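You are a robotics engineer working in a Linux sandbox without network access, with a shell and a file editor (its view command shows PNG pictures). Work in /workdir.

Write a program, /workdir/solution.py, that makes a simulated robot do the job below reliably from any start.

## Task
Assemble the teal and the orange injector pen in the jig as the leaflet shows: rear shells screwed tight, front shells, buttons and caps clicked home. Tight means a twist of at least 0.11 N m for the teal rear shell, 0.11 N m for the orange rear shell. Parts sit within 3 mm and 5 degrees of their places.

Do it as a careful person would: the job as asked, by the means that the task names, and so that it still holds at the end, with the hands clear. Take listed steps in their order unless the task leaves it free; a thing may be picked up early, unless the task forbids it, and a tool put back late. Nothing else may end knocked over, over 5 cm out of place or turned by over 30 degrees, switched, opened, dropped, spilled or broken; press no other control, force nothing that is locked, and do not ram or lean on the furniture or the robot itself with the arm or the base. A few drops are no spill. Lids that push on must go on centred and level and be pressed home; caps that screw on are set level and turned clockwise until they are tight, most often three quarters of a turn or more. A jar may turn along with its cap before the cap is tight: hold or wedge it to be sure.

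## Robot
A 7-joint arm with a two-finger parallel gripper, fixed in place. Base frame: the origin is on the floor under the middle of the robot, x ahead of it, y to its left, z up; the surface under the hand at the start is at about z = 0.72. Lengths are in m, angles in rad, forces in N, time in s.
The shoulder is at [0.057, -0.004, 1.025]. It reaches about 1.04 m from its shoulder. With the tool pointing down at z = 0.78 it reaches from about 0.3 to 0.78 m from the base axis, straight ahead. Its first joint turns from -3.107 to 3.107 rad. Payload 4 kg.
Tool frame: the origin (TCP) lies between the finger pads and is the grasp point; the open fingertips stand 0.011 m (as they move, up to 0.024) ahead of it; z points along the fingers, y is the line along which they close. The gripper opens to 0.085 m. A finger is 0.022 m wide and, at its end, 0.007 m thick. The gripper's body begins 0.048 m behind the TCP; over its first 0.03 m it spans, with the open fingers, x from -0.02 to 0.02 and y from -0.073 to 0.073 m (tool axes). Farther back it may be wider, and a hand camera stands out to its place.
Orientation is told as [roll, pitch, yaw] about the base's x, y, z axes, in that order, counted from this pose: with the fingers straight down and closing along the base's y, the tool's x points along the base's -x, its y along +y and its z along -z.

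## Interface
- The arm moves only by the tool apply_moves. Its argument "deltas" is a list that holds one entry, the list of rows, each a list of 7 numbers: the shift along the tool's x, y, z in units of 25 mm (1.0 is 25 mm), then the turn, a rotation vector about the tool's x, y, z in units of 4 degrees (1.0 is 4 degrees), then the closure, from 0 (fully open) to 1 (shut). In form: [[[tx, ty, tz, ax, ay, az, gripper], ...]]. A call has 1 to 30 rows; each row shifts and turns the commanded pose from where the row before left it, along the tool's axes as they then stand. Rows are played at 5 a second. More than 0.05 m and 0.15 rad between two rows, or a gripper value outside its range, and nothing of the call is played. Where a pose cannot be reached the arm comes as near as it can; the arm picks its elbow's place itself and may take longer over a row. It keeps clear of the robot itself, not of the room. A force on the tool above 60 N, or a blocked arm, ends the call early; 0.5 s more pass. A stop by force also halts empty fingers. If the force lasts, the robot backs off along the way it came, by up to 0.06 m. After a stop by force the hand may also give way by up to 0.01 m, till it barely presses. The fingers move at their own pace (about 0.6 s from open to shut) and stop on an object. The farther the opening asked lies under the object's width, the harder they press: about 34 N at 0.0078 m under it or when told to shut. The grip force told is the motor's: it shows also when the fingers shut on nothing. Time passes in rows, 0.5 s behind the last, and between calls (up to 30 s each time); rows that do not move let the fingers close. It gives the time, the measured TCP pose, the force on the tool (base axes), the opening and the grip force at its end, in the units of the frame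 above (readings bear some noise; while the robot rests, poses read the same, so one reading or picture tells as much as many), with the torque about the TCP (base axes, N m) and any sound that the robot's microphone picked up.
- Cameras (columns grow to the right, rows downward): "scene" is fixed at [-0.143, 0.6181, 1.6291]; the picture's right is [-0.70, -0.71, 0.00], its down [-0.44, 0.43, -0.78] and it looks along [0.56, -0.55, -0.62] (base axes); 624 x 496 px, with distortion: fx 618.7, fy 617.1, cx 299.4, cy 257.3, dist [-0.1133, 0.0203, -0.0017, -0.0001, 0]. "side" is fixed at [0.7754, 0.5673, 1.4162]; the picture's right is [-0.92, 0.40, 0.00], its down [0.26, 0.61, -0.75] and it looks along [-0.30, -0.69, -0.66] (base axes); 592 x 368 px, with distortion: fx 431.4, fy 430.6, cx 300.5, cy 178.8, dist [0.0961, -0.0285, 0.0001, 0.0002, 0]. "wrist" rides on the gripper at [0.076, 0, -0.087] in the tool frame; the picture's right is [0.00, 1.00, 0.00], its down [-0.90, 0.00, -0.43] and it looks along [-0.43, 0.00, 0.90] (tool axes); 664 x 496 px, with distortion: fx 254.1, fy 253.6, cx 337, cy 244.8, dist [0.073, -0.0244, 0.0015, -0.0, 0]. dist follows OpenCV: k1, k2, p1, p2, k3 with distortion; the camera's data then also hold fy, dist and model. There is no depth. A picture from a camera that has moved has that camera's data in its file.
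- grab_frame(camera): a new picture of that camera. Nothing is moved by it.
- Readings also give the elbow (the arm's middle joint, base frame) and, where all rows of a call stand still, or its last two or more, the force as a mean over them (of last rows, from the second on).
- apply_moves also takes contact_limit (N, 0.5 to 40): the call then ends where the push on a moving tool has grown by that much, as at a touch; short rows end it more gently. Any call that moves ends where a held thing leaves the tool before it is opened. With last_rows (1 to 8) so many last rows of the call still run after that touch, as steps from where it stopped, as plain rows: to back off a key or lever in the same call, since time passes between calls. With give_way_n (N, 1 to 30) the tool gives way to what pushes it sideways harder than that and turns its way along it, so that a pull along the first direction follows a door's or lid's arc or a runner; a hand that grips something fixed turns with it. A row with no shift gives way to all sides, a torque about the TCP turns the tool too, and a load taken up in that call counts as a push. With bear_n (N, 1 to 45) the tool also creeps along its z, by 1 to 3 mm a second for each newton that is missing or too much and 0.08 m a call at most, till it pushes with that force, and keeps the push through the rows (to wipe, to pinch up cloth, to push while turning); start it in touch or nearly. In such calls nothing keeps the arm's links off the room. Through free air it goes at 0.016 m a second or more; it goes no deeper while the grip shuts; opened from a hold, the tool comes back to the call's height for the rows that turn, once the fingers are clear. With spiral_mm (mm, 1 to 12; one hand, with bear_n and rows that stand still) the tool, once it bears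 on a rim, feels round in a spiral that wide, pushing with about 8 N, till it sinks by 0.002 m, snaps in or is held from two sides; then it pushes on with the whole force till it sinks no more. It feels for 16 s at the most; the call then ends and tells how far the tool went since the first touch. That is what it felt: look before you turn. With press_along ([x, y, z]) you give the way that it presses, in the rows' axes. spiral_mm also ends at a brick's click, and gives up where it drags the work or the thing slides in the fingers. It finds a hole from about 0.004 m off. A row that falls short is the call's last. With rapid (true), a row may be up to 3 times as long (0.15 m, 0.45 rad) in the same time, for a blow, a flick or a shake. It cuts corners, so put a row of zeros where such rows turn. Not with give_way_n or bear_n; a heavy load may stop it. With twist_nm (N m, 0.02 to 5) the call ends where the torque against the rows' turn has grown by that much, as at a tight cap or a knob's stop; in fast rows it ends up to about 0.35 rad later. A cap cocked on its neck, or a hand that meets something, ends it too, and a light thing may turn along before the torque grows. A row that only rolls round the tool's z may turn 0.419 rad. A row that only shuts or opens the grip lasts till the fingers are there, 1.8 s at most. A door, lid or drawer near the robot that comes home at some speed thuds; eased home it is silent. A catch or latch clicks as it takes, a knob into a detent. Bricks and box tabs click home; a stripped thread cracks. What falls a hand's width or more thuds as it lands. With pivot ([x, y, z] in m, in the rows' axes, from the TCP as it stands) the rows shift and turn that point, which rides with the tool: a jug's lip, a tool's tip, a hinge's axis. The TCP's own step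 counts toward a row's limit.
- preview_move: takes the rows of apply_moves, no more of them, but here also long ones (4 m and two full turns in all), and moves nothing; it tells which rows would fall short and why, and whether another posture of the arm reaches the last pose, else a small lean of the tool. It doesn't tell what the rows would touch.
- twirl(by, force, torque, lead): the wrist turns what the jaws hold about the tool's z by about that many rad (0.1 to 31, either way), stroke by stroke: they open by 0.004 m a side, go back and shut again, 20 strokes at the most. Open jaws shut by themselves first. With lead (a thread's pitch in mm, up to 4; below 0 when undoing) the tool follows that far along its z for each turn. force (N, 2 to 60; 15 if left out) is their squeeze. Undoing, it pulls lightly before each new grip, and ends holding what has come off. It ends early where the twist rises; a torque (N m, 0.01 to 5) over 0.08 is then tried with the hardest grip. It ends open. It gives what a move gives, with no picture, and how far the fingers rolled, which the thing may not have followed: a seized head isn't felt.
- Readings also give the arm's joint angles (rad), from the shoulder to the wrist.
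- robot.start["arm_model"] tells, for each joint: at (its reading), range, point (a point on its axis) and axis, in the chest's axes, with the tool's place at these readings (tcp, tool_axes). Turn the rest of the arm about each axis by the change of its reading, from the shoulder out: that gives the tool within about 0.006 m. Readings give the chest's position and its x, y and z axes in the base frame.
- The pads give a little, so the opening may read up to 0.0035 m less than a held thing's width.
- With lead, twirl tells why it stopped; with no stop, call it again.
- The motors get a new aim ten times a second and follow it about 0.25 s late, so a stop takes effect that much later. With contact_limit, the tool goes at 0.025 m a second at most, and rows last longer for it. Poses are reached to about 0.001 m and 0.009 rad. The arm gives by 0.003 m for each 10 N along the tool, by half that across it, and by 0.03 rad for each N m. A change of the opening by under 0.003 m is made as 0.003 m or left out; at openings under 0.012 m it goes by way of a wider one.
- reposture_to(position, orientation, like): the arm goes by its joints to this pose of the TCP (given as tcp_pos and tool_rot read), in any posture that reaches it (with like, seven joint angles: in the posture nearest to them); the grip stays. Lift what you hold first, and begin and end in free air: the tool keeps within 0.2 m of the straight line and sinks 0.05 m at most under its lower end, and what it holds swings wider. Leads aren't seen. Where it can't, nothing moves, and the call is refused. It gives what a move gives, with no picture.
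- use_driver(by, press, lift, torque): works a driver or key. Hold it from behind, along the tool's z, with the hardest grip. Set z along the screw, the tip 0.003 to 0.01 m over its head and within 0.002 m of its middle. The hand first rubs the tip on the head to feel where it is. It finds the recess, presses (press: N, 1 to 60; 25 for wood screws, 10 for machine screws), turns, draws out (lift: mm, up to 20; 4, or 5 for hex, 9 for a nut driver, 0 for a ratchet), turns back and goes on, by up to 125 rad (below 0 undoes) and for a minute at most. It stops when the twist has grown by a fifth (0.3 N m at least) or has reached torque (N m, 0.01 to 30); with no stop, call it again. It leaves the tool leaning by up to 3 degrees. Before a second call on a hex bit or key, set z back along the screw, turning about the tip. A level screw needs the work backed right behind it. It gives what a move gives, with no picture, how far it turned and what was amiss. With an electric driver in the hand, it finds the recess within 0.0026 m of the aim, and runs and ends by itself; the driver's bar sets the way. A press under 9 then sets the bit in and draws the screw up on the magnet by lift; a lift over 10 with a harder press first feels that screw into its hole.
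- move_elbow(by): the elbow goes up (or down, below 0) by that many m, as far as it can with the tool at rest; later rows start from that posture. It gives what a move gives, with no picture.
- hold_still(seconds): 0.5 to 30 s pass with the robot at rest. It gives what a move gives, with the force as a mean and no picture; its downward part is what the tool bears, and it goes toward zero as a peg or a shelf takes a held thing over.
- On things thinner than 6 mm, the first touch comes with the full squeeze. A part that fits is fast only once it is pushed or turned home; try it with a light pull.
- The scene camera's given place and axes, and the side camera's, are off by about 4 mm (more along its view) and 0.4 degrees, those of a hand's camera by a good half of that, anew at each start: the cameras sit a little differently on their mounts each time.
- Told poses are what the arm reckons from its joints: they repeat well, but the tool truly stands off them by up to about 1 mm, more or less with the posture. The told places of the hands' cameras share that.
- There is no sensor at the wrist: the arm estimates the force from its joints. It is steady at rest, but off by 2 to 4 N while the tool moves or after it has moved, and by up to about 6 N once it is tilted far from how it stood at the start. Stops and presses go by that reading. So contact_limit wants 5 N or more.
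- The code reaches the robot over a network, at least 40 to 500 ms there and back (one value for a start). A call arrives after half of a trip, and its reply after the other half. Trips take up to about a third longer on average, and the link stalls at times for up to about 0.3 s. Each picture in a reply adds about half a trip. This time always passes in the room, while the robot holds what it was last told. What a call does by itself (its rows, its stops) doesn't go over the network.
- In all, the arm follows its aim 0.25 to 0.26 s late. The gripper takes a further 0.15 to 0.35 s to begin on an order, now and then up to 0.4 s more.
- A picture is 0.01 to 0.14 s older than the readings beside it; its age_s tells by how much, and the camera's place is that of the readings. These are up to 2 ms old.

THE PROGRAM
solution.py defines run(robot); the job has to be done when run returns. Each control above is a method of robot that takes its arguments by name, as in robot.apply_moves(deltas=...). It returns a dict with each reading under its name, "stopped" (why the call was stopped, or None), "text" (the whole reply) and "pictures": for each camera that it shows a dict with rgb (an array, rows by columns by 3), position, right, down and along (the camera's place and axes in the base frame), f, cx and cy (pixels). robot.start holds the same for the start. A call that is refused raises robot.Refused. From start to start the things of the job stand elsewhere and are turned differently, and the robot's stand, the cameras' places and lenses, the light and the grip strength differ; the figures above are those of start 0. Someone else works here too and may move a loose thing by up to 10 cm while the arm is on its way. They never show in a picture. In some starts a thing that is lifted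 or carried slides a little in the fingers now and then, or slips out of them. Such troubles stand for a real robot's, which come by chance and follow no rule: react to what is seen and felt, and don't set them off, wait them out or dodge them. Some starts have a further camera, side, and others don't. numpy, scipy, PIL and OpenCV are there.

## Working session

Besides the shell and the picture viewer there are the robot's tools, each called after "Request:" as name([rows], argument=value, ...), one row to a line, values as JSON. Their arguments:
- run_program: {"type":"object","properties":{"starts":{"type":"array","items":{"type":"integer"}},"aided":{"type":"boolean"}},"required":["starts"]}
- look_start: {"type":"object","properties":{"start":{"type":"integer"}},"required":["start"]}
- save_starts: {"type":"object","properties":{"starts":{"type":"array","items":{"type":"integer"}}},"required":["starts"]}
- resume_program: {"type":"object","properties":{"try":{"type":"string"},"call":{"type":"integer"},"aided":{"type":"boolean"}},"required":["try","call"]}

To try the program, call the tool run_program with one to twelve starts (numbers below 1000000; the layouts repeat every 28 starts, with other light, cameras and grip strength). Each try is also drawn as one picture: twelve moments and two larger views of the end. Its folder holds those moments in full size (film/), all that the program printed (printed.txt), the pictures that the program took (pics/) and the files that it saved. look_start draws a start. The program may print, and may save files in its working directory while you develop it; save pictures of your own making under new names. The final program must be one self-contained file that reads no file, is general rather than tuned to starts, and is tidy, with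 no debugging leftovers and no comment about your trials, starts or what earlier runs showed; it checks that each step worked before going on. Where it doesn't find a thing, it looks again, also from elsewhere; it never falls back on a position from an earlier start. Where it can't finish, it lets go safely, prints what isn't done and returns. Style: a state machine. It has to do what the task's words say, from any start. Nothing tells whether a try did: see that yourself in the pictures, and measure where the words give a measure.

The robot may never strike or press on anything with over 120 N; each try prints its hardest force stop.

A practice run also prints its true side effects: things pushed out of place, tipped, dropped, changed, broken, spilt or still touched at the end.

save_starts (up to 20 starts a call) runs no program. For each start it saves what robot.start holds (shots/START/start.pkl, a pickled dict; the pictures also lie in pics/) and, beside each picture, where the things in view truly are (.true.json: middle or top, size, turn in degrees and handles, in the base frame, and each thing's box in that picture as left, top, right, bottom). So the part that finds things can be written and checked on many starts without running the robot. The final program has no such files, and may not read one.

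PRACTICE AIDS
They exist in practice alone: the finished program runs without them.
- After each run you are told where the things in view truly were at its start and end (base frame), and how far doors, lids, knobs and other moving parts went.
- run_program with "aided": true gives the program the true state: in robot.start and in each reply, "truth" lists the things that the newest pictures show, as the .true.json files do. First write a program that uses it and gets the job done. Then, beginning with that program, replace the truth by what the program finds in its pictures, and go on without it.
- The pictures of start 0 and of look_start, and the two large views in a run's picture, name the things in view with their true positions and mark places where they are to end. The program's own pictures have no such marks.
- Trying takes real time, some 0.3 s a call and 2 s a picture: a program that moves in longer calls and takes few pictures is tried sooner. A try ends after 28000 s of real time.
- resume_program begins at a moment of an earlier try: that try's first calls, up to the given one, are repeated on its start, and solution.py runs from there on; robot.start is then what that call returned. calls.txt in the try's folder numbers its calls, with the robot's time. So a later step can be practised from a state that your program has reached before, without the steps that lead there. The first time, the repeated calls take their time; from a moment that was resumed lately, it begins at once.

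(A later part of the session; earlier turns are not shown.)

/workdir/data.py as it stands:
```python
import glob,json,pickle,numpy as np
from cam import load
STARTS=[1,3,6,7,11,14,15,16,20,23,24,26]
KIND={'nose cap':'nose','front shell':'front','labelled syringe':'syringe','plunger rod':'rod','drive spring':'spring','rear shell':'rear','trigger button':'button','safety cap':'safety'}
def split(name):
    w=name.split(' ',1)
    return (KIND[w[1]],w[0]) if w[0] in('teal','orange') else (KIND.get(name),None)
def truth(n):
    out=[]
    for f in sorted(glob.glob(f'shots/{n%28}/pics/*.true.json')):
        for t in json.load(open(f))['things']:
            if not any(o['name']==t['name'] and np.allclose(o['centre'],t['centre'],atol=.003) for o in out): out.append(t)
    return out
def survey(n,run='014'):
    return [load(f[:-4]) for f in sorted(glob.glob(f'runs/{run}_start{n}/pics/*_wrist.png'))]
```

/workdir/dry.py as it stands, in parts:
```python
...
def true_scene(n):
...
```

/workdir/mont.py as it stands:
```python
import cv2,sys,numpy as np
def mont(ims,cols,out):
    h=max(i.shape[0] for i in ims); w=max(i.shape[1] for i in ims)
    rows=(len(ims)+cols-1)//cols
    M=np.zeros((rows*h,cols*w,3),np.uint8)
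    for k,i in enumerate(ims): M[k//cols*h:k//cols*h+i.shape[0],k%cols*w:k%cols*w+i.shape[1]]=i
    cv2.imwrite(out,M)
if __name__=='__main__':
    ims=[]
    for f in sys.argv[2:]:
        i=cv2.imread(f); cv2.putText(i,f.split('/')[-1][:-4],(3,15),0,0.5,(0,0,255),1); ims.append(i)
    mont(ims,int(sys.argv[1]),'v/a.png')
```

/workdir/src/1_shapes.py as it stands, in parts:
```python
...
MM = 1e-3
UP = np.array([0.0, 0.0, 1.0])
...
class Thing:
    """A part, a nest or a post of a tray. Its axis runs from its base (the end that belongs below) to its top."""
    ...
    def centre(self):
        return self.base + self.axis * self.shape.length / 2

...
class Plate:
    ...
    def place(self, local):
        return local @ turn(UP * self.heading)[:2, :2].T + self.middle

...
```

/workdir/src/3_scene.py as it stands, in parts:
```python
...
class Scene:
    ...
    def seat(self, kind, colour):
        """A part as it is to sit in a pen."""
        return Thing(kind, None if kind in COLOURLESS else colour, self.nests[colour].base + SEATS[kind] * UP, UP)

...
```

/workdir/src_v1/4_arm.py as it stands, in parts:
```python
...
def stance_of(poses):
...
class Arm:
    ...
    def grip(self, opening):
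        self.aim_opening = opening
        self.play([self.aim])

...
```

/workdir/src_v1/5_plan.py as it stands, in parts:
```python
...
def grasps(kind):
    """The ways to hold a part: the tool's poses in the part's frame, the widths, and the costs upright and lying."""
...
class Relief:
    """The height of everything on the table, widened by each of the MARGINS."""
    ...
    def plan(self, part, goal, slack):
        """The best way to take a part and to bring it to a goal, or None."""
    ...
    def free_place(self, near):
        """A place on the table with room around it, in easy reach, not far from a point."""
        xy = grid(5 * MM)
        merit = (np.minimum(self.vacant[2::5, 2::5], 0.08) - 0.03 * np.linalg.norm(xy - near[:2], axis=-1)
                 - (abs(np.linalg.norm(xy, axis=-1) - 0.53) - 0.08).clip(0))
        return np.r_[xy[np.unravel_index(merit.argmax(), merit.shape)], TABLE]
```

```bash
cd /workdir && cat src/4_arm.py
```

```text
# ---------------------------------------------------------------- the arm

SHOULDER = np.array([0.06, 0.0, 1.025])
UPPER_ARM, FOREARM, HAND = 0.4208, 0.3143, 0.3095
REACH = 0.722                               # from the shoulder to the wrist, with the elbow still a little bent
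STROKE = 85 * MM
GIVE = 0.7 * MM                             # how far the arm yields to each newton from below
SPLAY = 0.13                                # how far outward it then yields, as a share of that
TOLD_ZERO = np.diag([-1.0, 1.0, -1.0])      # the tool's axes when roll, pitch and yaw read 0
CAMERA_AHEAD = np.diag([1.0, -1.0, -1.0])


class Setback(Exception):
    """A step did not go as it should."""


def pose_of(stances):
    """The tool's poses for stances: (distance, bearing, height, lean outward, lean to the left, heading).

    A stance is told from the robot's axis. At heading 0 the camera is on the far side of the hand."""
    distance, bearing, height, out, left, heading = np.moveaxis(np.array(stances, float), -1, 0)
    axes = (turn(np.multiply.outer(bearing, UP)) @ turn(np.stack([left, -out, 0 * out], -1))
            @ turn(np.multiply.outer(heading, UP)) @ CAMERA_AHEAD)
    return frame(axes, at_height(distance[..., None] * level(bearing)[..., :2], height))


def stance_of(poses):
    x, y, z = poses[:, :3, 3].T
    bearing = np.arctan2(y, x)
    axes = turn(-bearing[:, None] * UP) @ poses[:, :3, :3] @ CAMERA_AHEAD
    lean = unit(np.cross(UP, axes[:, :, 2])) * np.arccos(axes[:, 2, 2:].clip(-1, 1))
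    twist = turn(-lean) @ axes
    return np.c_[np.hypot(x, y), bearing, z, -lean[:, 1], lean[:, 0], np.arctan2(twist[:, 1, 0], twist[:, 0, 0])]


def wrist_of(poses):
    return poses[:, :3, 3] - HAND * poses[:, :3, 2] - SHOULDER


def strain(poses):
    """How awkward each pose is for the arm; infinite where the arm cannot take it."""
    stance, wrist = stance_of(poses), wrist_of(poses)
    lean, heading, span = np.hypot(stance[:, 3], stance[:, 4]), stance[:, 5], np.linalg.norm(wrist, axis=1)
    way = unit(wrist)
    along = ((UPPER_ARM ** 2 - FOREARM ** 2 + span ** 2) / (2 * span)).clip(-UPPER_ARM, UPPER_ARM)[:, None]
    forearm = unit(wrist - along * way - np.sqrt(UPPER_ARM ** 2 - along ** 2) * unit(UP - way * way[:, 2:]))
    bend = np.arccos((forearm * poses[:, :3, 2]).sum(1).clip(-1, 1))
    downward = (np.cross(forearm, poses[:, :3, 2]) * unit(np.cross(UP, way))).sum(1)
    possible = (span > 0.29) & (span < REACH) & (lean < 1.1) & (bend < 1.9) & (abs(heading) < 2.7)
    cost = 1.5 * lean + 2 * lean ** 2 + 0.15 * heading ** 2 + ramp(span, 0.68, REACH) + 6 * ramp(downward, 0.3, -0.3)
    return np.where(possible, cost, np.inf)


def paced(poses, shift=45 * MM, spin=0.13):
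    """Poses along the way through the given ones, a row apart, that start and end gently."""
    turns = Rotation.from_matrix(poses[:, :3, :3])
    steps = np.maximum(np.linalg.norm(np.diff(poses[:, :3, 3], axis=0), axis=1) / shift,
                       (turns[:-1].inv() * turns[1:]).magnitude() / spin)
    marks = np.r_[0, np.cumsum(steps + 1e-9)]
    sizes = np.ones(int(marks[-1] + 2))
    sizes[[0, -1]] = 0.5
    at = (np.cumsum(sizes) / sizes.sum() * marks[-1]).clip(0, marks[-1])
    return list(frame(Slerp(marks, turns)(at).as_matrix(), np.array([np.interp(at, marks, x) for x in poses[:, :3, 3].T]).T))


class Arm:
    """Turns poses into rows, and keeps the newest readings."""

    def __init__(self, robot):
        self.robot = robot
        self.heard = ""
        self.read(robot.start)
        self.aim, self.aim_opening = self.pose, STROKE

    def read(self, reply):
        self.pose = frame(Rotation.from_euler("xyz", reply["tool_rot"]).as_matrix() @ TOLD_ZERO, reply["tcp_pos"])
        self.opening, self.stopped = reply["width"], reply["stopped"]
        self.force, self.joints = np.array(reply["contact_force"]), reply["joint angles"]
        self.heard += str(reply.get("heard", ""))

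    def play(self, poses, **options):
        """Goes through the poses, one in each row; False if a call was stopped."""
        rows, closure = [], float(np.clip(1 - self.aim_opening / STROKE, 0, 1))
        for pose in poses:
            step, self.aim = np.linalg.inv(self.aim) @ pose, pose
            spin = Rotation.from_matrix(step[:3, :3]).as_rotvec(degrees=True)
            rows.append(np.r_[step[:3, 3] / (25 * MM), spin / 4, closure].tolist())
        for first in range(0, len(rows), 30):
            self.read(self.robot.apply_moves(deltas=[rows[first:first + 30]], **options))
            if self.stopped:
                self.aim = self.pose
                return False
        return True

    def go(self, *legs):
        """Moves through free air along legs of poses, and comes to rest at the end of the last."""
        poses = [self.aim]
        for leg in legs:
            leg = np.concatenate([poses[-1][None], np.reshape(leg, (-1, 4, 4))])
            poses += paced(leg) if np.ptp(leg, axis=0).max() > 1e-4 else []
        if not self.play(poses[1:] + poses[-1:]):
            raise Setback(f"the arm was stopped ({self.stopped})")
        self.settle()

    def settle(self):
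        """Draws the reckoned aim toward the measured pose, so that the two cannot drift apart."""
        miss = self.pose[:3, 3] - self.aim[:3, 3]
        spin = Rotation.from_matrix(self.pose[:3, :3] @ self.aim[:3, :3].T).as_rotvec()
        share = 0.3 if np.linalg.norm(miss) < 2 * MM and np.linalg.norm(spin) < 0.015 else 1.0
        self.aim = frame(turn(share * spin) @ self.aim[:3, :3], self.aim[:3, 3] + share * miss)

    def feel(self, pose, limit):
        """Moves straight toward a pose; True if it met a force of the limit on the way."""
        return not self.play(paced(np.array([self.aim, pose])), contact_limit=limit)

    def bear(self, poses, force, **options):
        """Builds up a downward push, keeps it through the poses, and takes it off; False if the call was stopped."""
        way = -UP - SPLAY * unit(self.aim[:3, 3] * (1, 1, 0))
        through = self.play([self.aim] * 8 + list(poses), bear_n=force,
                            press_along=(unit(way) @ self.aim[:3, :3]).tolist(), **options)
        back = -way * GIVE * max(self.force[2] - 2, 0)
        self.play([frame(self.aim[:3, :3], self.aim[:3, 3] + back)] * 2)
        self.aim = self.pose
        return through

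    def rolled(self, angle):
        """Poses, a row apart, that roll the tool about its own axis."""
        steps = np.linspace(0, angle, 2 + int(abs(angle) / 0.41))[1:]
        return list(self.aim @ frame(turn(steps[:, None] * UP), np.zeros(3)))

    def grip(self, opening):
        self.aim_opening = opening
        self.play([self.aim])

    def unfold(self, stance):
        """Goes by the joints to a stance, with the elbow up."""
        pose = pose_of(stance)
        angles = Rotation.from_matrix(pose[:3, :3] @ TOLD_ZERO).as_euler("xyz")
        self.read(self.robot.reposture_to(position=pose[:3, 3].tolist(), orientation=angles.tolist(),
                                          like=[float(stance[1]), 0.4, 0.0, 1.4, 0.0, 1.3, float(stance[5])]))
        self.aim = self.pose

    def look(self, mount):
        return View(self.robot.grab_frame(camera="wrist")["pictures"]["wrist"], self.pose, self.opening, mount)
```

```bash
cd /workdir && cat src/5_plan.py
```

```text
# ---------------------------------------------------------------- planning

MARGINS = (2, 4, 8, 14)                     # mm of room at the sides of the hand, from the least to plenty
CROWDING = np.array([0, 2.5, 1.0, 0.5])     # what it costs to lack each of them
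CRUISE = PLATE + 88 * MM                    # above any standing part, even one that has been moved
SPINS = frame(turn(np.multiply.outer(np.arange(24) * np.pi / 12, UP)), np.zeros(3))


@lru_cache(None)
def hand_points(closed, opened):
    """Points on the surface of the hand, with the fingers anywhere between two openings."""
    both = np.array([hand_boxes(closed), hand_boxes(opened)])
    points = []
    for low, high in zip(both[:, :, 0].min(0), both[:, :, 1].max(0)):
        gap = 3.5 * MM if high[2] > -12 * MM else 9 * MM
        ticks = [np.linspace(a, b, int((b - a) / gap) + 2) for a, b in zip(low, high)]
        block = np.stack(np.meshgrid(*ticks), -1).reshape(-1, 3)
        points.append(block[((block == low) | (block == high)).any(1)])
    return np.concatenate(points)


@lru_cache(None)
def grasps(kind):
    """The ways to hold a part: the tool's poses in the part's frame, the widths, and the costs upright and lying."""
    shape, found = SHAPES[kind], []
    along = np.arange(0.25 * MM, shape.length, 0.5 * MM)
    radii = shape.radii[np.searchsorted(shape.tops, along)]
    skin = Thing(kind, None, np.zeros(3), UP).skin(3 * MM)
    skin, tip = skin[skin[:, 1] >= 0], fingertip(2 * shape.radius)
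    for tilt, side, depth, height in product(np.radians([0, 10, 20, 30, 40, 50, 60, 90, 130]), (1, -1),
                                             np.array([3.5, 5.5, 8, 11, 15]) * MM, np.linspace(0, shape.length, 28)):
        axis = np.array([side * np.sin(tilt), 0, -np.cos(tilt)])
        normal = np.array([side * np.cos(tilt), 0, np.sin(tilt)])
        base = np.array([np.sign(normal[0]) * 11 * MM, 0, tip]) - depth * normal - height * axis
        x, _, z = (base + along[:, None] * axis).T
        inset = np.minimum.reduce([11 * MM - abs(x), tip - z, z - tip + 37.5 * MM])
        radius = radii[inset > 0].max(initial=0)
        touch = (inset > 0) & (radii > radius - 0.1 * MM)
        if inset[touch].max(initial=0) < 2.2 * MM or (tilt == 0 and side < 0):
            continue
        part = frame(np.c_[np.cross((0, 1, 0), axis), (0, 1, 0), axis], base)
        boxes = hand_boxes(2 * radius) + np.array([(-2.5, 0.2, -2.5), (2.5, 0, 2.5)]) * MM
        boxes, points = boxes[boxes[:, 1, 1] > 0], placed(part, skin)[:, None]
        if ((points > boxes[:, 0]) & (points < boxes[:, 1])).all(-1).any():
            continue
        contact = 0.5 * MM * touch.sum()
        cost = 6 * ramp(inset[touch].max(), 11 * MM, 2 * MM) + 2 * ramp(contact, 20 * MM, 0) + abs(x[touch].mean()) / (8 * MM)
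        lever = abs(along[touch].mean() - shape.length / 2) / contact
        found.append((np.linalg.inv(part), 2 * radius, cost, cost + lever))
    return [np.array(column) for column in zip(*found)]


def aligned(pose, held, goal):
    """The pose, next to the given one, at which a thing that lies in the tool's frame comes to lie on a goal."""
    axes = turn(np.cross(pose[:3, :3] @ held.axis, goal.axis)) @ pose[:3, :3]
    return frame(axes, goal.base - axes @ held.base)


@dataclass
class Spot:
    """Where the hand takes or leaves a part: its pose, its opening, and how far above its place the part is let go."""
    pose: np.ndarray
    opening: float
    drop: float


@dataclass
class Move:
    """How a part gets to a goal; grip is the part as it is to lie in the tool's frame."""
    part: Thing
    goal: Thing
    grip: Thing
    width: float
    pick: Spot
    place: Spot


class Relief:
    """The height of everything on the table, widened by each of the MARGINS."""

    def __init__(self, scene, but=None):
        clutter = np.kron(scene.clutter, np.ones((round(CLUTTER_CELL / MM),) * 2, np.float32))
        corners = np.array([(1, 1), (1, -1), (-1, -1), (-1, 1)])
        patches = [(PLATE, plate.place(corners * plate.half)) for plate in scene.plates]
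        patches += [(hull[:, 2].max() + 0.5 * MM, hull[:, :2]) for thing in scene.things(but) for hull in thing.hulls()]
        layers = [np.zeros_like(clutter)]
        for z, points in sorted(patches, key=lambda patch: patch[0]):
            cv2.fillConvexPoly(layers[0], cv2.convexHull(np.int32((points - AREA[0])[:, ::-1] / MM)), float(z))
        layers[0] = np.maximum(layers[0], clutter)
        for widening in np.diff(np.r_[0, MARGINS]):
            layers.append(cv2.dilate(layers[-1], disc(widening)))
        self.heights = np.stack(layers[1:], -1)
        self.vacant = cv2.distanceTransform(np.uint8((layers[0] < TABLE + MM) & cv2.resize(
            np.uint8(scene.table), clutter.shape[::-1], interpolation=cv2.INTER_NEAREST)), cv2.DIST_L2, 5) * MM

    def rise(self, poses, points, floor=TABLE):
        """How far each pose has to rise till the points that ride with it are clear, for each margin."""
        at = placed(poses, points)
        i, j = np.moveaxis(np.int32((at[..., :2] - AREA[0]) / MM).clip(0, np.array(self.vacant.shape) - 1), -1, 0)
        return (np.maximum(self.heights[i, j], floor) - at[..., 2:]).max(1) + 1.5 * MM

    def overhead(self, poses, points):
        """How far each pose has to rise to pass well over everything."""
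        return (self.rise(poses, points, CRUISE)[:, 2] + 9 * MM).clip(0)

    def route(self, start, end, points):
        """Legs that lead from one pose up, across, and down to the end, or as near to it from above as is clear."""
        a, b = stance_of(np.array([start, end]))
        t = np.linspace(0, 1, 2 + int(max(np.linalg.norm(end[:3, 3] - start[:3, 3]) / 0.01, abs(b - a)[3:].max() / 0.08)))
        for bow in (0, 0.05, 0.1, 0.2):
            stances = a + t[:, None] * (b - a)
            stances[:, 0] -= bow * np.sin(np.pi * t)
            poses = pose_of(stances)
            least = stances[:, 2] + self.overhead(poses, points)
            wrist = wrist_of(poses)
            most = stances[:, 2] - wrist[:, 2] + np.sqrt(((REACH + 3 * MM) ** 2 - (wrist[:, :2] ** 2).sum(1)).clip(0))
            if (least < most).all():
                break
        stances[:, 2] = np.maximum(np.minimum(least.max(), most), least)
        poses = pose_of(stances)
        return poses[0], poses[1:], raised(end, least[-1] - b[2])

    def crowding(self, poses, points, slack):
        """What it costs that each pose lacks room, and how far it has to stay above where it should be."""
        rise = self.rise(poses, points)
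        drop = rise[:, 0].clip(0)
        cost = (rise > drop[:, None]) @ CROWDING + 1.5 * ramp(rise[:, 0], -4 * MM, 0) + (drop > 0) * (4 + drop / (4 * MM))
        return np.where(drop > slack, np.inf, cost), drop

    def best_spot(self, poses, strains, width, load, slack, least):
        """The best of the poses for a hand that holds a load of that width, if one costs under least, and its cost."""
        spot = None
        for room, extra in ((12 * MM, 0.0), (7 * MM, 1.5)):
            points = hand_points(width, width + room)
            bounds = extra + strains + self.crowding(poses, points[points[:, 2] > 21 * MM], slack)[0]
            for i in np.argsort(bounds):
                if bounds[i] >= least:
                    break
                pose = poses[i:i + 1]
                (cost,), (drop,) = self.crowding(pose, points, slack)
                if extra + strains[i] + cost < least:
                    cost += extra + max(strains[i], strain(raised(pose, self.overhead(pose, np.r_[points, load])))[0])
                    if cost < least:
                        least, spot = cost, Spot(raised(pose[0], drop), width + room, drop)
        return spot, least

    def plan(self, part, goal, slack):
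        """The best way to take a part and to bring it to a goal, or None."""
        tools, widths, upright, lying = grasps(part.kind)
        own = upright if min(abs(part.axis[2]), abs(goal.axis[2])) > 0.9 else lying
        poses = np.array([part.pose, goal.pose])[:, None, None] @ SPINS @ tools[:, None]
        lifts = (CRUISE - np.array([part.base[2], goal.base[2]])).clip(0.02)[:, None, None]
        strains = np.maximum(*(strain(p.reshape(-1, 4, 4)) for p in (poses, raised(poses, lifts)))).reshape(poses.shape[:3])
        bounds = own + strains.min(2).sum(0)
        least, move = np.inf, None
        for i in np.argsort(bounds):
            if bounds[i] >= least:
                break
            grip = Thing(part.kind, part.colour, np.zeros(3), UP).moved(np.linalg.inv(tools[i]))
            load = grip.skin(6 * MM)
            pick, taking = self.best_spot(poses[0, i], strains[0, i], widths[i], load, 0, least - own[i] - strains[1, i].min())
            if pick:
                place, leaving = self.best_spot(poses[1, i], strains[1, i], widths[i], load, slack, least - own[i] - taking)
                if place:
                    least, move = own[i] + taking + leaving, Move(part, goal, grip, widths[i], pick, place)
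        return move

    def free_place(self, near):
        """A place on the table with room around it, in easy reach, not far from a point."""
        xy = grid(5 * MM)
        merit = (np.minimum(self.vacant[2::5, 2::5], 0.08) - 0.03 * np.linalg.norm(xy - near[:2], axis=-1)
                 - (abs(np.linalg.norm(xy, axis=-1) - 0.53) - 0.08).clip(0))
        return np.r_[xy[np.unravel_index(merit.argmax(), merit.shape)], TABLE]
```

```bash
cd /workdir && cat src/6_job.py
```

```text
# ---------------------------------------------------------------- the job

SEATS = dict(zip(PARTS, np.array([0, 4, 7, 71, 104, 66, 142, 143]) * MM))   # of each part's base, above the jig
SLACKS = dict(zip(PARTS, np.array([6, 12, 30, 8, 10, 8, 2, 4]) * MM))       # how far above that it may be let go
CLICKING = ("front shell", "trigger button", "safety cap")
THREAD, PITCH = 6 * MM, 2 * MM
SQUEEZE = 9 * MM                            # how far under a part's width the fingers are told to close
ARCS = ((0.50, 0.85, 7, 0.0, -1.57), (0.70, 0.65, 6, 0.35, 0.0), (0.64, 0.65, 6, 0.0, 1.57))
PATIENCE = 8                                # setbacks that are borne in one step


class Job:
    """The state machine. Each state does one thing, checks it, and returns the state that follows."""

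    def __init__(self, robot):
        self.arm, self.scene = Arm(robot), Scene()
        self.todo = [(kind, colour) for kind in PARTS for colour in COLOURS]
        self.move = self.held = self.as_gripped = None
        self.surveys = self.setbacks = 0

    def run(self):
        state = self.begin
        while state:
            try:
                state = state()
            except (Setback, self.arm.robot.Refused) as trouble:
                print(f"Setback in state {state.__name__}: {trouble}")
                self.setbacks += 1
                state = self.recover if self.setbacks <= PATIENCE else self.give_up

    # What the states share.

    def look(self):
        view = self.arm.look(self.scene.mount)
        view.know_plates(self.scene.plates)
        return view

    def body(self):
        """Points on the hand and on what it holds, in the tool's frame."""
        hand = hand_points(*sorted((round(self.arm.opening, 3), self.arm.aim_opening)))
        return np.r_[hand, self.held.skin(6 * MM)] if self.held else hand

    def travel(self, pose):
        """Goes over everything to a pose, or to the lowest clear place above it."""
        self.arm.go(*Relief(self.scene).route(self.arm.aim, pose, self.body()))

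    def above(self, pose, height):
        """The pose, raised or lowered till the hand and its load are just above a height."""
        return raised(pose, height + 10 * MM - placed(pose, self.body())[:, 2].min())

    def require_hold(self):
        if abs(self.arm.opening - self.move.width) > 3 * MM:
            raise Setback(f"the {self.move.part} is not in the fingers")

    def sight_held(self, view, guess):
        """The held part as a picture shows it, in the tool's frame."""
        x, y, z = self.arm.pose[:3, :3].T
        part = guess.moved(self.arm.pose)
        share = fit([([part], twists([4 * MM * x, 0.5 * MM * y, 4 * MM * z], [0.05 * y]))], [view], self.scene.things())[0]
        return part.moved(np.linalg.inv(self.arm.pose)), share

    def sight_pen(self, view, colour):
        pen = [self.scene.nests[colour], *self.scene.pens[colour]]
        sharp = [thing for thing in pen if thing.colour]
        others = [thing for thing in self.scene.things() if thing not in sharp]
        before = pen[0].base
        share = fit([(sharp, SLIDING)], [view], others + ([self.held.moved(self.arm.pose)] if self.held else []))[0]
        middle = (before + pen[0].base)[:2] / 2
        for thing in pen:
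            thing.base = np.r_[middle, thing.base[2]]
        return share

    def seat(self, kind, colour):
        return Thing(kind, None if kind in COLOURLESS else colour, self.scene.nests[colour].base + SEATS[kind] * UP, UP)

    def options(self, parts, seat):
        """Pairs of a part and a goal that would bring the job on, the most direct first."""
        def distance(part, to):
            return np.linalg.norm(part.skin(8 * MM)[:, :2] - to.centre[:2], axis=1).min()

        in_the_way = [part for part in self.scene.loose if part is not parts[0]
                      and distance(part, seat) < (50 * MM if SEATS[part.kind] > 50 * MM else 25 * MM)]
        if not in_the_way:
            yield from ((part, seat) for part in parts)
        neighbours = sorted(self.scene.loose, key=lambda part: min(distance(part, seat), distance(part, parts[0])))
        for part in in_the_way + neighbours[:3]:
            place = Relief(self.scene, but=part).free_place(part.centre)
            yield part, Thing(part.kind, part.colour, place, UP)
            if part.axis[2] < 0.9:
                inward = -unit(place * (1, 1, 0))
                middle = place + part.shape.radius * UP
                yield part, Thing(part.kind, part.colour, middle - inward * part.shape.length / 2, inward)

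    # The states.

    def begin(self):
        self.arm.unfold((0.5, stance_of(self.arm.pose[None])[0, 1], 1.03, 0, 0, ARCS[0][4]))
        return self.survey

    def survey(self):
        """Takes pictures along three arcs over the table, from other places each time, and finds things in them."""
        side = (1 if self.arm.pose[1, 3] > 0 else -1) * (1 + 0.12 * (self.surveys % 3))
        views, relief = [], Relief(self.scene)
        for distance, span, count, lean, heading in ARCS:
            for bearing in np.linspace(span, -span, count) * side:
                pose = pose_of((distance, bearing, 0.94, lean, 0, heading * (-1) ** self.surveys))
                self.arm.go(*relief.route(self.arm.aim, pose, self.body()))
                views.append(self.arm.look(self.scene.mount))
            side = -side
        self.surveys += 1
        if len(self.scene.plates) < 3 and not self.scene.lay_out(views):
            raise Setback("the trays and the jig are not found")
        self.scene.take_stock(views)
        return self.choose

    def choose(self):
        """Plans the next move: the part whose turn it is to its seat, or else a part out of the way."""
        if not self.todo:
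            return self.finish
        kind, colour = self.todo[0]
        seat, pen = self.seat(kind, colour), self.scene.pens[colour]
        started = [part for part in pen if part.kind == kind]
        if kind == "rear shell":
            if started:
                return self.screw
            seat.base += THREAD * UP
        parts = started or [part for part in self.scene.loose if (part.kind, part.colour) == (kind, seat.colour)]
        if not parts:
            raise Setback(f"the {seat} is not found")
        parts.sort(key=lambda part: np.linalg.norm(part.centre - seat.centre))
        for part, goal in self.options(parts, seat):
            self.mounting = goal is seat
            self.move = Relief(self.scene, but=part).plan(part, goal, SLACKS[kind] if self.mounting else 0.0)
            if self.move:
                return self.approach
        raise Setback(f"no way to take the {seat} is open")

    def approach(self):
        """Goes over the part and makes sure, from two heights, that it is still there."""
        move, part = self.move, self.move.part
        planned, views = part.centre, []
        self.arm.grip(move.pick.opening)
        self.travel(move.pick.pose)
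        for last in (False, True):
            views.append(self.look())
            if self.scene.recognise(part, views) < 0.2:
                raise Setback(f"the {part} is not where it was")
            if np.linalg.norm(part.centre - planned) > 3 * MM:
                return self.choose
            if not last:
                self.arm.go(self.above(aligned(move.pick.pose, move.grip, part), part.top))
        return self.grasp

    def grasp(self):
        move, arm = self.move, self.arm
        if arm.feel(aligned(move.pick.pose, move.grip, move.part), 10):
            raise Setback(f"the hand met something at the {move.part}")
        arm.grip(move.width - SQUEEZE)
        self.require_hold()
        self.held = move.part.moved(np.linalg.inv(arm.pose))
        self.held.base[1] = self.held.axis[1] = 0
        in_pen = move.part not in self.scene.loose
        self.scene.forget(move.part)
        self.as_gripped = self.sight_held(self.look(), self.held)[0]
        return self.push if in_pen else self.carry

    def carry(self):
        self.travel(self.move.place.pose)
        return self.line_up

    def line_up(self):
        """Sees how the part lies in the fingers and where the pen stands, and brings the one over the other."""
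        move, (kind, colour) = self.move, self.todo[0]
        for _ in range(2):
            self.require_hold()
            view = self.look()
            seen, share = self.sight_held(view, self.as_gripped)
            entry = move.goal.base[2]
            if self.mounting:
                self.sight_pen(view, colour)
                move.goal.base[:2] = self.scene.nests[colour].base[:2]
                entry = [self.scene.nests[colour], *self.scene.pens[colour]][-1].top
            self.arm.go(self.above(aligned(move.place.pose, self.held, move.goal), entry))
        return self.insert

    def insert(self):
        move, arm = self.move, self.arm
        arm.heard = ""
        arm.feel(raised(aligned(move.place.pose, self.held, move.goal), move.place.drop or -1.5 * MM), 8)
        self.require_hold()
        gap = self.held.moved(arm.pose).base[2] - move.goal.base[2] - move.place.drop
        if gap > 5 * MM:
            raise Setback(f"the {move.part} is caught {gap / MM:.0f} mm above its seat")
        return self.push if self.mounting and move.part.kind in CLICKING and not move.place.drop else self.release

    def push(self):
        """Presses the held part down till it has clicked home."""
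        for force in (12, 28):
            self.arm.bear([], force)
            if "snap" in self.arm.heard:
                break
        return self.release

    def release(self):
        move = self.move
        self.arm.grip(move.place.opening)
        self.held = None
        self.arm.go(self.above(self.arm.aim, move.goal.top + move.place.drop))
        return self.check

    def check(self):
        """Looks whether the part that was let go sits in its place."""
        kind, colour = self.todo[0]
        part, view = self.move.goal, self.look()
        if not self.mounting:
            if self.scene.recognise(part, [view]) < 0.2:
                raise Setback(f"the {part} is not where it was set down")
            self.scene.loose.append(part)
            return self.choose
        self.scene.pens[colour].append(part)
        self.sight_pen(view, colour)
        seen = part.moved(np.eye(4))
        self.scene.pens[colour][-1] = seen
        self.scene.recognise(seen, [view], twists([4 * MM * UP]))
        self.scene.pens[colour][-1] = part
        if kind != "rear shell":
            self.todo.pop(0)
            self.setbacks = 0
        return self.choose

    def screw(self):
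        """Turns the rear shell down under a light push, then tight under a firm one, which holds the pen still."""
        arm, (kind, colour) = self.arm, self.todo[0]
        shell = self.scene.pens[colour][-1]
        width = 2 * shell.shape.radius
        grip = Thing(kind, colour, np.array([0, 0, fingertip(width) + 48 * MM]), -UP)
        distance, bearing = stance_of(shell.pose[None])[0, :2]
        sweep = pose_of([(distance, bearing, shell.base[2] + grip.base[2], 0, 0, h) for h in np.linspace(2.6, -2.6, 14)])
        clear = Relief(self.scene, but=shell).rise(raised(sweep, -10 * MM), hand_points(width, width + 12 * MM))[:, 1] < 0
        sweep = sweep[max(np.split(np.arange(len(clear)), np.flatnonzero(np.diff(clear)) + 1), key=lambda i: clear[i].sum())]
        arm.grip(width + 12 * MM)
        self.travel(sweep[0])
        self.sight_pen(self.look(), colour)
        start, stroke = aligned(sweep[0], grip, shell), 0.4 * (len(sweep) - 1)
        if arm.feel(start, 10):
            raise Setback(f"the hand met something at the {shell}")
        for force in [12] * int(np.ceil(2 * np.pi * THREAD / PITCH / stroke)) + [40] * 2:
            arm.grip(0.0)
            arm.bear(arm.rolled(stroke), force, **({"twist_nm": 0.3} if force > 12 else {}))
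            arm.grip(width + 12 * MM)
            arm.play(arm.rolled(np.subtract(*stance_of(np.array([arm.aim, start]))[:, 5])))
            arm.go(start)
        arm.go(self.above(arm.aim, shell.top))
        shell.base = self.seat(kind, colour).base
        view = self.look()
        self.sight_pen(view, colour)
        self.scene.pens[colour][-1] = seen = shell.moved(np.eye(4))
        self.scene.recognise(seen, [view], twists([4 * MM * UP]))
        self.scene.pens[colour][-1] = shell
        self.todo.pop(0)
        self.setbacks = 0
        return self.choose

    def recover(self):
        """Goes on with a part that is still held; else gets clear and looks everything over."""
        self.arm.play([self.arm.aim])
        if self.held and abs(self.arm.opening - self.move.width) < 3 * MM:
            return self.carry
        self.held = None
        if self.move:
            self.arm.grip(self.move.pick.opening)
        return self.survey

    def finish(self):
        self.travel(pose_of((0.45, 0, 1.05, 0, 0, 0)))
        print("Both pens are assembled.")

    def give_up(self):
        print("Not done:", ", ".join(f"{colour} {kind}" for kind, colour in self.todo))


def run(robot):
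    Job(robot).run()
```

```bash
cd /workdir && cat wrap.py && cat dry.py && cat dev.py
```

```text
# ======== dev wrapper ========
import pickle as _pk, time as _time, copy as _copy
_LIMIT = 1300
_T = {'t': 0, 't0': 0, 'n': 0, 'pic': 0, 'truth': [], 'state': ''}
_NAMES = {'syringe': 'labelled syringe', 'spring': 'drive spring'}
def _r(v, k=1e3, d=1): return np.round(np.asarray(v, float) * k, d).tolist()
def _true(th):
    nm = ((th.colour + ' ') if th.colour else '') + _NAMES.get(th.kind, th.kind)
    c = [t for t in _T['truth'] if t['name'] == nm]
    if not c: return ''
    t = min(c, key=lambda t: np.linalg.norm(np.array(t['centre']) - th.centre))
    return f"true-est {_r(np.array(t['centre']) - th.centre)} tilt {t['tilt']} yaw {t['yaw']}"
class _Robot:
    def __init__(s, r): s.r = r; s.start = r.start; s.Refused = r.Refused
    def __getattr__(s, name):
        def call(**kw):
            if _T['t'] - _T['t0'] > _LIMIT or _T['n'] > 1100: raise RuntimeError('watchdog')
            rep = getattr(s.r, name)(**kw); _T['n'] += 1
            if 'truth' in rep and name == 'grab_frame': _T['truth'] = rep['truth']
            if 'time' in rep: _T['t'] = rep['time']
            opts = {k: v for k, v in kw.items() if k not in ('deltas', 'camera', 'press_along')}
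            if name != 'grab_frame' and (opts or rep['stopped'] or rep.get('heard') or len(kw['deltas'][0]) == 1):
                print(f"      call {_T['n']} t {_T['t']} rows {len(kw.get('deltas', [[]])[0])} {opts if name == 'apply_moves' else name} p {_r(rep['tcp_pos'])} F {rep['contact_force']} Mz {rep['moment'][2]} w {_r(rep['width'])} ff {rep['finger_force']} {rep.get('heard', '')} {(rep['stopped'] or '')[:110]}")
            return rep
        return call
def _wrap(cls, name, after):
    f = getattr(cls, name)
    def g(self, *a, **k):
        out = f(self, *a, **k); after(self, out, *a); return out
    g.__name__ = name; setattr(cls, name, g)
def _state(name):
    f = getattr(Job, name)
    def g(self):
        _T['state'] = name
        print(f"{name} [call {_T['n']} t {_T['t']} cpu {_time.process_time():.0f}] {self.todo[0] if self.todo and name == 'choose' else ''}")
        out = f(self)
        if name == 'choose' and out and out.__name__ == 'approach':
            m = self.move; a, b = stance_of(np.array([m.pick.pose, m.place.pose]))
            print(f"   {m.part} at {_r(m.part.centre, d=0)} ax {_r(m.part.axis, 1, 2)} -> {_r(m.goal.base, d=0)} ax {_r(m.goal.axis, 1, 2)} tilt {np.degrees(np.arctan2(m.grip.axis[0], -m.grip.axis[2])):.0f} base {_r(m.grip.base, d=0)} room {_r([m.pick.opening - m.width, m.place.opening - m.width], d=0)} drop {_r(m.place.drop)} pick {_r(a[3:], 1, 2)} place {_r(b[3:], 1, 2)}")
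        if name == 'survey':
            print('   mount', _r(self.scene.mount), 'missing', self.scene.missing(), 'posts', len(self.scene.posts))
            for p in self.scene.loose: print('    ', p, _r(p.centre, d=0), _r(p.axis, 1, 2), getattr(p, 'dbg', ''))
        return out
    g.__name__ = name; setattr(Job, name, g)
for _n, _f in list(vars(Job).items()):
    if callable(_f) and _f.__code__.co_argcount == 1 and _n not in ('__init__', 'run', 'look', 'body', 'require_hold', 'holds'): _state(_n)
def _looked(arm, view, *a):
    _T['pic'] += 1; j = _T['job']; S = j.scene
    _pk.dump(dict(state=_T['state'], call=_T['n'], pose=arm.pose, opening=arm.opening, eye=view.told_eye, mount=S.mount, plates=S.plates, posts=S.posts, loose=S.loose, nests=S.nests, pens=S.pens, held=j.held, move=j.move, todo=j.todo, truth=_T['truth']) | {'v': 1}, _Pickle(f"ctx/{_T['pic']:03d}.pkl"))
class _Pickle:
    def __init__(s, path): s.f = open(path, 'wb', buffering=0)
    def write(s, b): return s.f.write(b)
def _plain(o):
    if isinstance(o, (Thing, Plate, Move, Spot)): return (type(o).__name__, {k: _plain(v) for k, v in vars(o).items()})
    if isinstance(o, list): return [_plain(v) for v in o]
    if isinstance(o, dict): return {k: _plain(v) for k, v in o.items()}
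    return o
def _looked(arm, view, *a):
    _T['pic'] += 1; j = _T['job']; S = j.scene
    with open('ctx.pkl', 'ab') as f:
        _pk.dump(_plain(dict(pic=_T['pic'], state=_T['state'], call=_T['n'], pose=arm.pose, opening=arm.opening, eye=view.told_eye, mount=S.mount, plates=S.plates, posts=S.posts, loose=S.loose, nests=S.nests, pens=S.pens, held=j.held, move=j.move, todo=j.todo, truth=_T['truth'])), f)
_wrap(Arm, 'look', _looked)
_wrap(Scene, 'recognise', lambda s, out, th, *a: _T['state'] != 'survey' and print(f"   pic {_T['pic']} recognise {th} {out:.2f} {th.dbg} base {_r(th.base)} {_true(th)}"))
_wrap(Job, 'sight_held', lambda j, out, *a: print(f"   pic {_T['pic']} held seen-held {_r(out[0].base - j.held.base)} axis {_r(out[0].axis - j.held.axis, 57.3)} share {out[1]:.2f} {_true(j.held.moved(j.arm.pose))}"))
_wrap(Job, 'sight_pen', lambda j, out, v, c: print(f"   pic {_T['pic']} pen {_r(j.scene.nests[c].base[:2])} share {out:.2f} " + ' | '.join(_true(p) for p in j.scene.pens[c] if p.kind[-5:] == 'shell')))
def _probe(arm, out, poses, *a):
    if len(poses) and _T['truth']:
        T = arm.robot.r.grab_frame(camera='scene')['truth']; c = _T['job'].todo[0][1]
        g = {t['name'].split()[1]: t for t in T if t['name'].startswith(c)}
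        if 'rear' in g and 'front' in g: print('      probe rear z', g['rear']['centre'][2], 'yaw', g['rear']['yaw'], 'front', g['front']['yaw'], 'rel', (g['rear']['yaw'] - g['front']['yaw'] + 180) % 360 - 180, 'tilt', g['rear']['tilt'])
_wrap(Arm, 'bear', _probe)
def run(robot):
    import traceback
    import signal
    cv2.setNumThreads(1); _T['t0'] = _T['t'] = robot.start['time']
    def _cpu(*a): raise RuntimeError('cpu watchdog')
    try: signal.signal(signal.SIGPROF, _cpu); signal.setitimer(signal.ITIMER_PROF, 400)
    except Exception as e: print('no timer', e)
    _T['job'] = job = Job(_Robot(robot))
    try: job.run()
    except Exception: print(traceback.format_exc())
    print('END', _T['t'], 'cpu', _time.process_time(), '\n' * 3000)
from dev import *
import itertools
RACK=None
def true_scene(n):
    T=true_things(truth(n)); S=Scene()
    for t in T:
        if t.tilt>45:
            c=t.centre; t.axis=level(np.radians(t.yaw-90.)); t.base=c-t.axis*t.shape.length/2
    S.loose=T
    for col in COLOURS:
        P={t.kind:t.centre[:2] for t in T if t.colour==col}; best=None
        items=[(np.array(p)*MM,P[k]) for p,_,k in TRAY_PLACES if k]
        for (a,A),(b,B) in itertools.combinations(items,2):
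            for m in (1,-1):
                f=np.array([1,m]); h=np.arctan2(*(B-A)[::-1])-np.arctan2(*((b-a)*f)[::-1]); pl=Plate(np.zeros(2),h,TRAY_HALF); pl.middle=A-pl.place(a*f)
                e=sum(min(np.linalg.norm(pl.place(x*f)-X),.005) for x,X in items)
                if best is None or e<best[0]: best=(e,pl)
        S.plates.append(best[1])
    j=np.array(pickle.load(open('/workdir/jigs.pkl','rb'))[n]); S.plates.append(Plate(j,np.pi/2,JIG_HALF))
    S.nests={c:Thing('nest',c,np.r_[j+(0,dy),PLATE],UP) for c,dy in zip(COLOURS,(.045,-.045))}
    S.set_posts(); xy=grid(CLUTTER_CELL); S.table=(xy[...,0]>.27)&(xy[...,1]<.47)
    return S
if __name__=='__main__':
    far=[]
    for n in range(28):
        S=true_scene(n); out=[]
        for p in S.loose:
            d=min(np.linalg.norm(p.centre[:2]-q.base[:2]) for q in S.nests.values())
            if d<.08: out.append(f'{p.kind[:7]} {d*1e3:.0f}' + (' on' if p.base[2]>.725 else ''))
            far.append((round(min(pl.outside(p.centre[:2]) for pl in S.plates),3),n,p.kind,round(np.linalg.norm(p.centre[:2]),3)))
        print(n,out)
    print(sorted(far)[-6:]); print(sorted(far,key=lambda f:f[3])[-6:])
import glob,time,sys
for f in sorted(glob.glob('/workdir/src/*.py')): exec(compile(open(f).read(),f,'exec'))
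from data import *
from mont import mont
def tool_of(p):
    y=np.array(p['right']); z=unit(-0.429*np.array(p['down'])+0.9033*np.array(p['along'])); R=np.c_[np.cross(y,z),y,z]
    return np.array(p['position'])-R@[0.076,0,-0.087],R
def view_of(p,opening=0.085,mount=np.zeros(6)): return View(p,frame(*tool_of(p)[::-1]),opening,mount)
NAME={'nose':'nose cap','front':'front shell','syringe':'syringe','rod':'plunger rod','spring':'spring','rear':'rear shell','button':'trigger button','safety':'safety cap'}
def true_things(T):
    out=[]
    for t in T:
        k,c=split(t['name'])
        if k is None: continue
        th=Thing(NAME[k],c,np.zeros(3),UP.copy()); th.base=np.array(t['centre'])-UP*th.shape.length/2; th.tilt=t['tilt']; th.yaw=t['yaw']; out.append(th)
    return out
def bgr(v): return np.clip(v.image[...,::-1],0,255).astype(np.uint8).copy()
def draw(v,things,s=1,im=None):
    im=cv2.resize(bgr(v),None,fx=s,fy=s,interpolation=cv2.INTER_CUBIC) if im is None else im
    for t in things:
        P,_=edge_points(v,t,[])
        for x,y in (v.project(P)+0.5)*s-0.5: cv2.circle(im,(int(round(x)),int(round(y))),0,(255,0,255),-1)
    return im
import pickle
def _obj(o):
    if isinstance(o,tuple) and len(o)==2 and o[0] in('Thing','Plate','Move','Spot'):
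        x=object.__new__(globals()[o[0]]); x.__dict__.update({k:_obj(v) for k,v in o[1].items()}); return x
    if isinstance(o,list): return [_obj(v) for v in o]
    if isinstance(o,dict): return {k:_obj(v) for k,v in o.items()}
    return o
class Ctx(dict):
    __getattr__=dict.__getitem__
    def picture(s): return load(s.file)
    def view(s,know=True,mount=None):
        v=View(s.picture(),s.pose,s.opening,s.mount if mount is None else mount)
        if know: v.know_plates(s.plates)
        return v
    def scene(s):
        S=Scene(); S.mount,S.plates,S.posts,S.loose,S.nests,S.pens=s.mount.copy(),s.plates,s.posts,s.loose,s.nests,s.pens; return S
def ctxs(run):
    d=glob.glob(f'/workdir/runs/{run}')[0]; out={}; files=sorted(glob.glob(d+'/pics/*_wrist.png'),key=lambda f:int(f.split('/')[-1].split('_')[0]))[1:]
    with open(d+'/ctx.pkl','rb') as f:
        while True:
            try: c=Ctx(_obj(pickle.load(f)))
            except Exception: break
            if c.pic<=len(files): c['file']=files[c.pic-1][:-4]; c['run']=run; out[c.pic]=c
    return out
def crop(c,things,s=3,size=(200,260),at=None):
    v=c.view(False); im=draw(v,things,s); x,y=np.int32(v.project((things[0].centre if at is None else at)[None])[0]*s); w,h=size[0]*s//2,size[1]*s//2
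    im=cv2.copyMakeBorder(im,h,h,w,w,0); im=im[max(y,0):max(y,0)+2*h,max(x,0):max(x,0)+2*w].copy(); cv2.putText(im,f'{c.pic} {c.state}',(5,20),0,0.6,(0,255,255),2); return im
def sheet(ims,cols,path='v/a.png'):
    h=max(i.shape[0] for i in ims); w=max(i.shape[1] for i in ims); out=np.zeros((h*-(-len(ims)//cols),w*cols,3),np.uint8)
    for k,i in enumerate(ims): out[k//cols*h:k//cols*h+i.shape[0],k%cols*w:k%cols*w+i.shape[1]]=i
    cv2.imwrite(path,out)
```

```bash
cd /workdir && sed -i 's/def __init__(self, scene, but=None):/def __init__(self, scene, *but):/; s/scene.things(but)/scene.things(*but)/' src/5_plan.py && cat > t36.py <<'EOF'
from dry import *
for n in (6,15,16,26):
    S=true_scene(n)
    for p in S.loose:
        if p.lying:
            print(n,p,p.centre.round(3),p.axis.round(2),p.base.round(4))
            for flip in (0,1):
                if flip: p.flip()
                R=Relief(S,p)
                tools,widths,up,ly=grasps(p.kind)
                for name,goal in (('seat',S.seat(p.kind,'teal')),('park',Thing(p.kind,None,R.free_place(p.centre),UP))):
                    t=time.time(); m=R.plan(p,goal,8*MM if name=='seat' else 0)
                    print('   ',flip,p.axis.round(2),name,None if m is None else (np.degrees(np.arctan2(m.grip.axis[0],-m.grip.axis[2])).round(),(m.grip.base*1e3).round(),stance_of(np.array([m.pick.pose,m.place.pose]))[:,3:].round(2).tolist()),round(time.time()-t,1))
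EOF
OMP_NUM_THREADS=1 timeout 500 python3 t36.py
```

```text
6 plunger rod [ 0.742 -0.224  0.729] [-1.   -0.09  0.  ] [ 0.7709 -0.2215  0.729 ]
    0 [-1.   -0.09  0.  ] seat None 0.8
    0 [-1.   -0.09  0.  ] park None 0.8
    1 [ 1.    0.09 -0.  ] seat None 0.1
    1 [ 1.    0.09 -0.  ] park None 0.2
15 plunger rod [ 0.502 -0.15   0.729] [ 1.   -0.02  0.  ] [ 0.473  -0.1495  0.729 ]
    0 [ 1.   -0.02  0.  ] seat (np.float64(60.0), array([-3.,  0., 26.]), [[-0.5, -0.14, 0.28], [0.23, -1.02, -1.34]]) 0.3
    0 [ 1.   -0.02  0.  ] park (np.float64(60.0), array([-13.,   0.,  34.]), [[-0.5, -0.14, 0.27], [0.22, 1.02, 1.36]]) 0.5
    1 [-1.    0.02 -0.  ] seat (np.float64(-60.0), array([22.,  0., 37.]), [[0.5, 0.14, 0.28], [-0.31, 1.0, -1.27]]) 0.4
    1 [-1.    0.02 -0.  ] park (np.float64(-60.0), array([40.,  0., 48.]), [[0.5, 0.15, 0.29], [0.23, 1.02, -1.79]]) 0.6
16 spring [ 0.413 -0.336  0.728] [0.97 0.26 0.  ] [ 0.3966 -0.3404  0.728 ]
    0 [0.97 0.26 0.  ] seat (np.float64(60.0), array([-9.,  0., 30.]), [[-0.31, -0.42, 0.94], [0.24, -1.02, -1.34]]) 1.1
    0 [0.97 0.26 0.  ] park (np.float64(60.0), array([-14.,   0.,  32.]), [[-0.31, -0.42, 0.93], [0.23, 1.02, 1.35]]) 1.1
    1 [-0.97 -0.26 -0.  ] seat (np.float64(-60.0), array([ 9.,  0., 30.]), [[0.3, 0.43, 0.95], [-0.04, 1.05, -1.54]]) 1.1
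    1 [-0.97 -0.26 -0.  ] park (np.float64(60.0), array([-14.,   0.,  32.]), [[0.3, 0.43, -2.18], [0.23, 1.02, 1.35]]) 1.3
26 spring [0.598 0.2   0.728] [-0.14  0.99  0.  ] [0.6004 0.1832 0.728 ]
    0 [-0.14  0.99  0.  ] seat (np.float64(-50.0), array([ 8.,  0., 33.]), [[-0.14, -0.68, -1.77], [-0.25, -0.84, 1.28]]) 1.2
    0 [-0.14  0.99  0.  ] park (np.float64(60.0), array([-14.,   0.,  32.]), [[-0.1, -0.51, 1.37], [0.22, -1.02, -1.35]]) 1.0
    1 [ 0.14 -0.99 -0.  ] seat (np.float64(-60.0), array([-5.,  0., 22.]), [[0.1, 0.51, 1.37], [-0.31, 1.0, -1.27]]) 1.7
    1 [ 0.14 -0.99 -0.  ] park None 1.4
```

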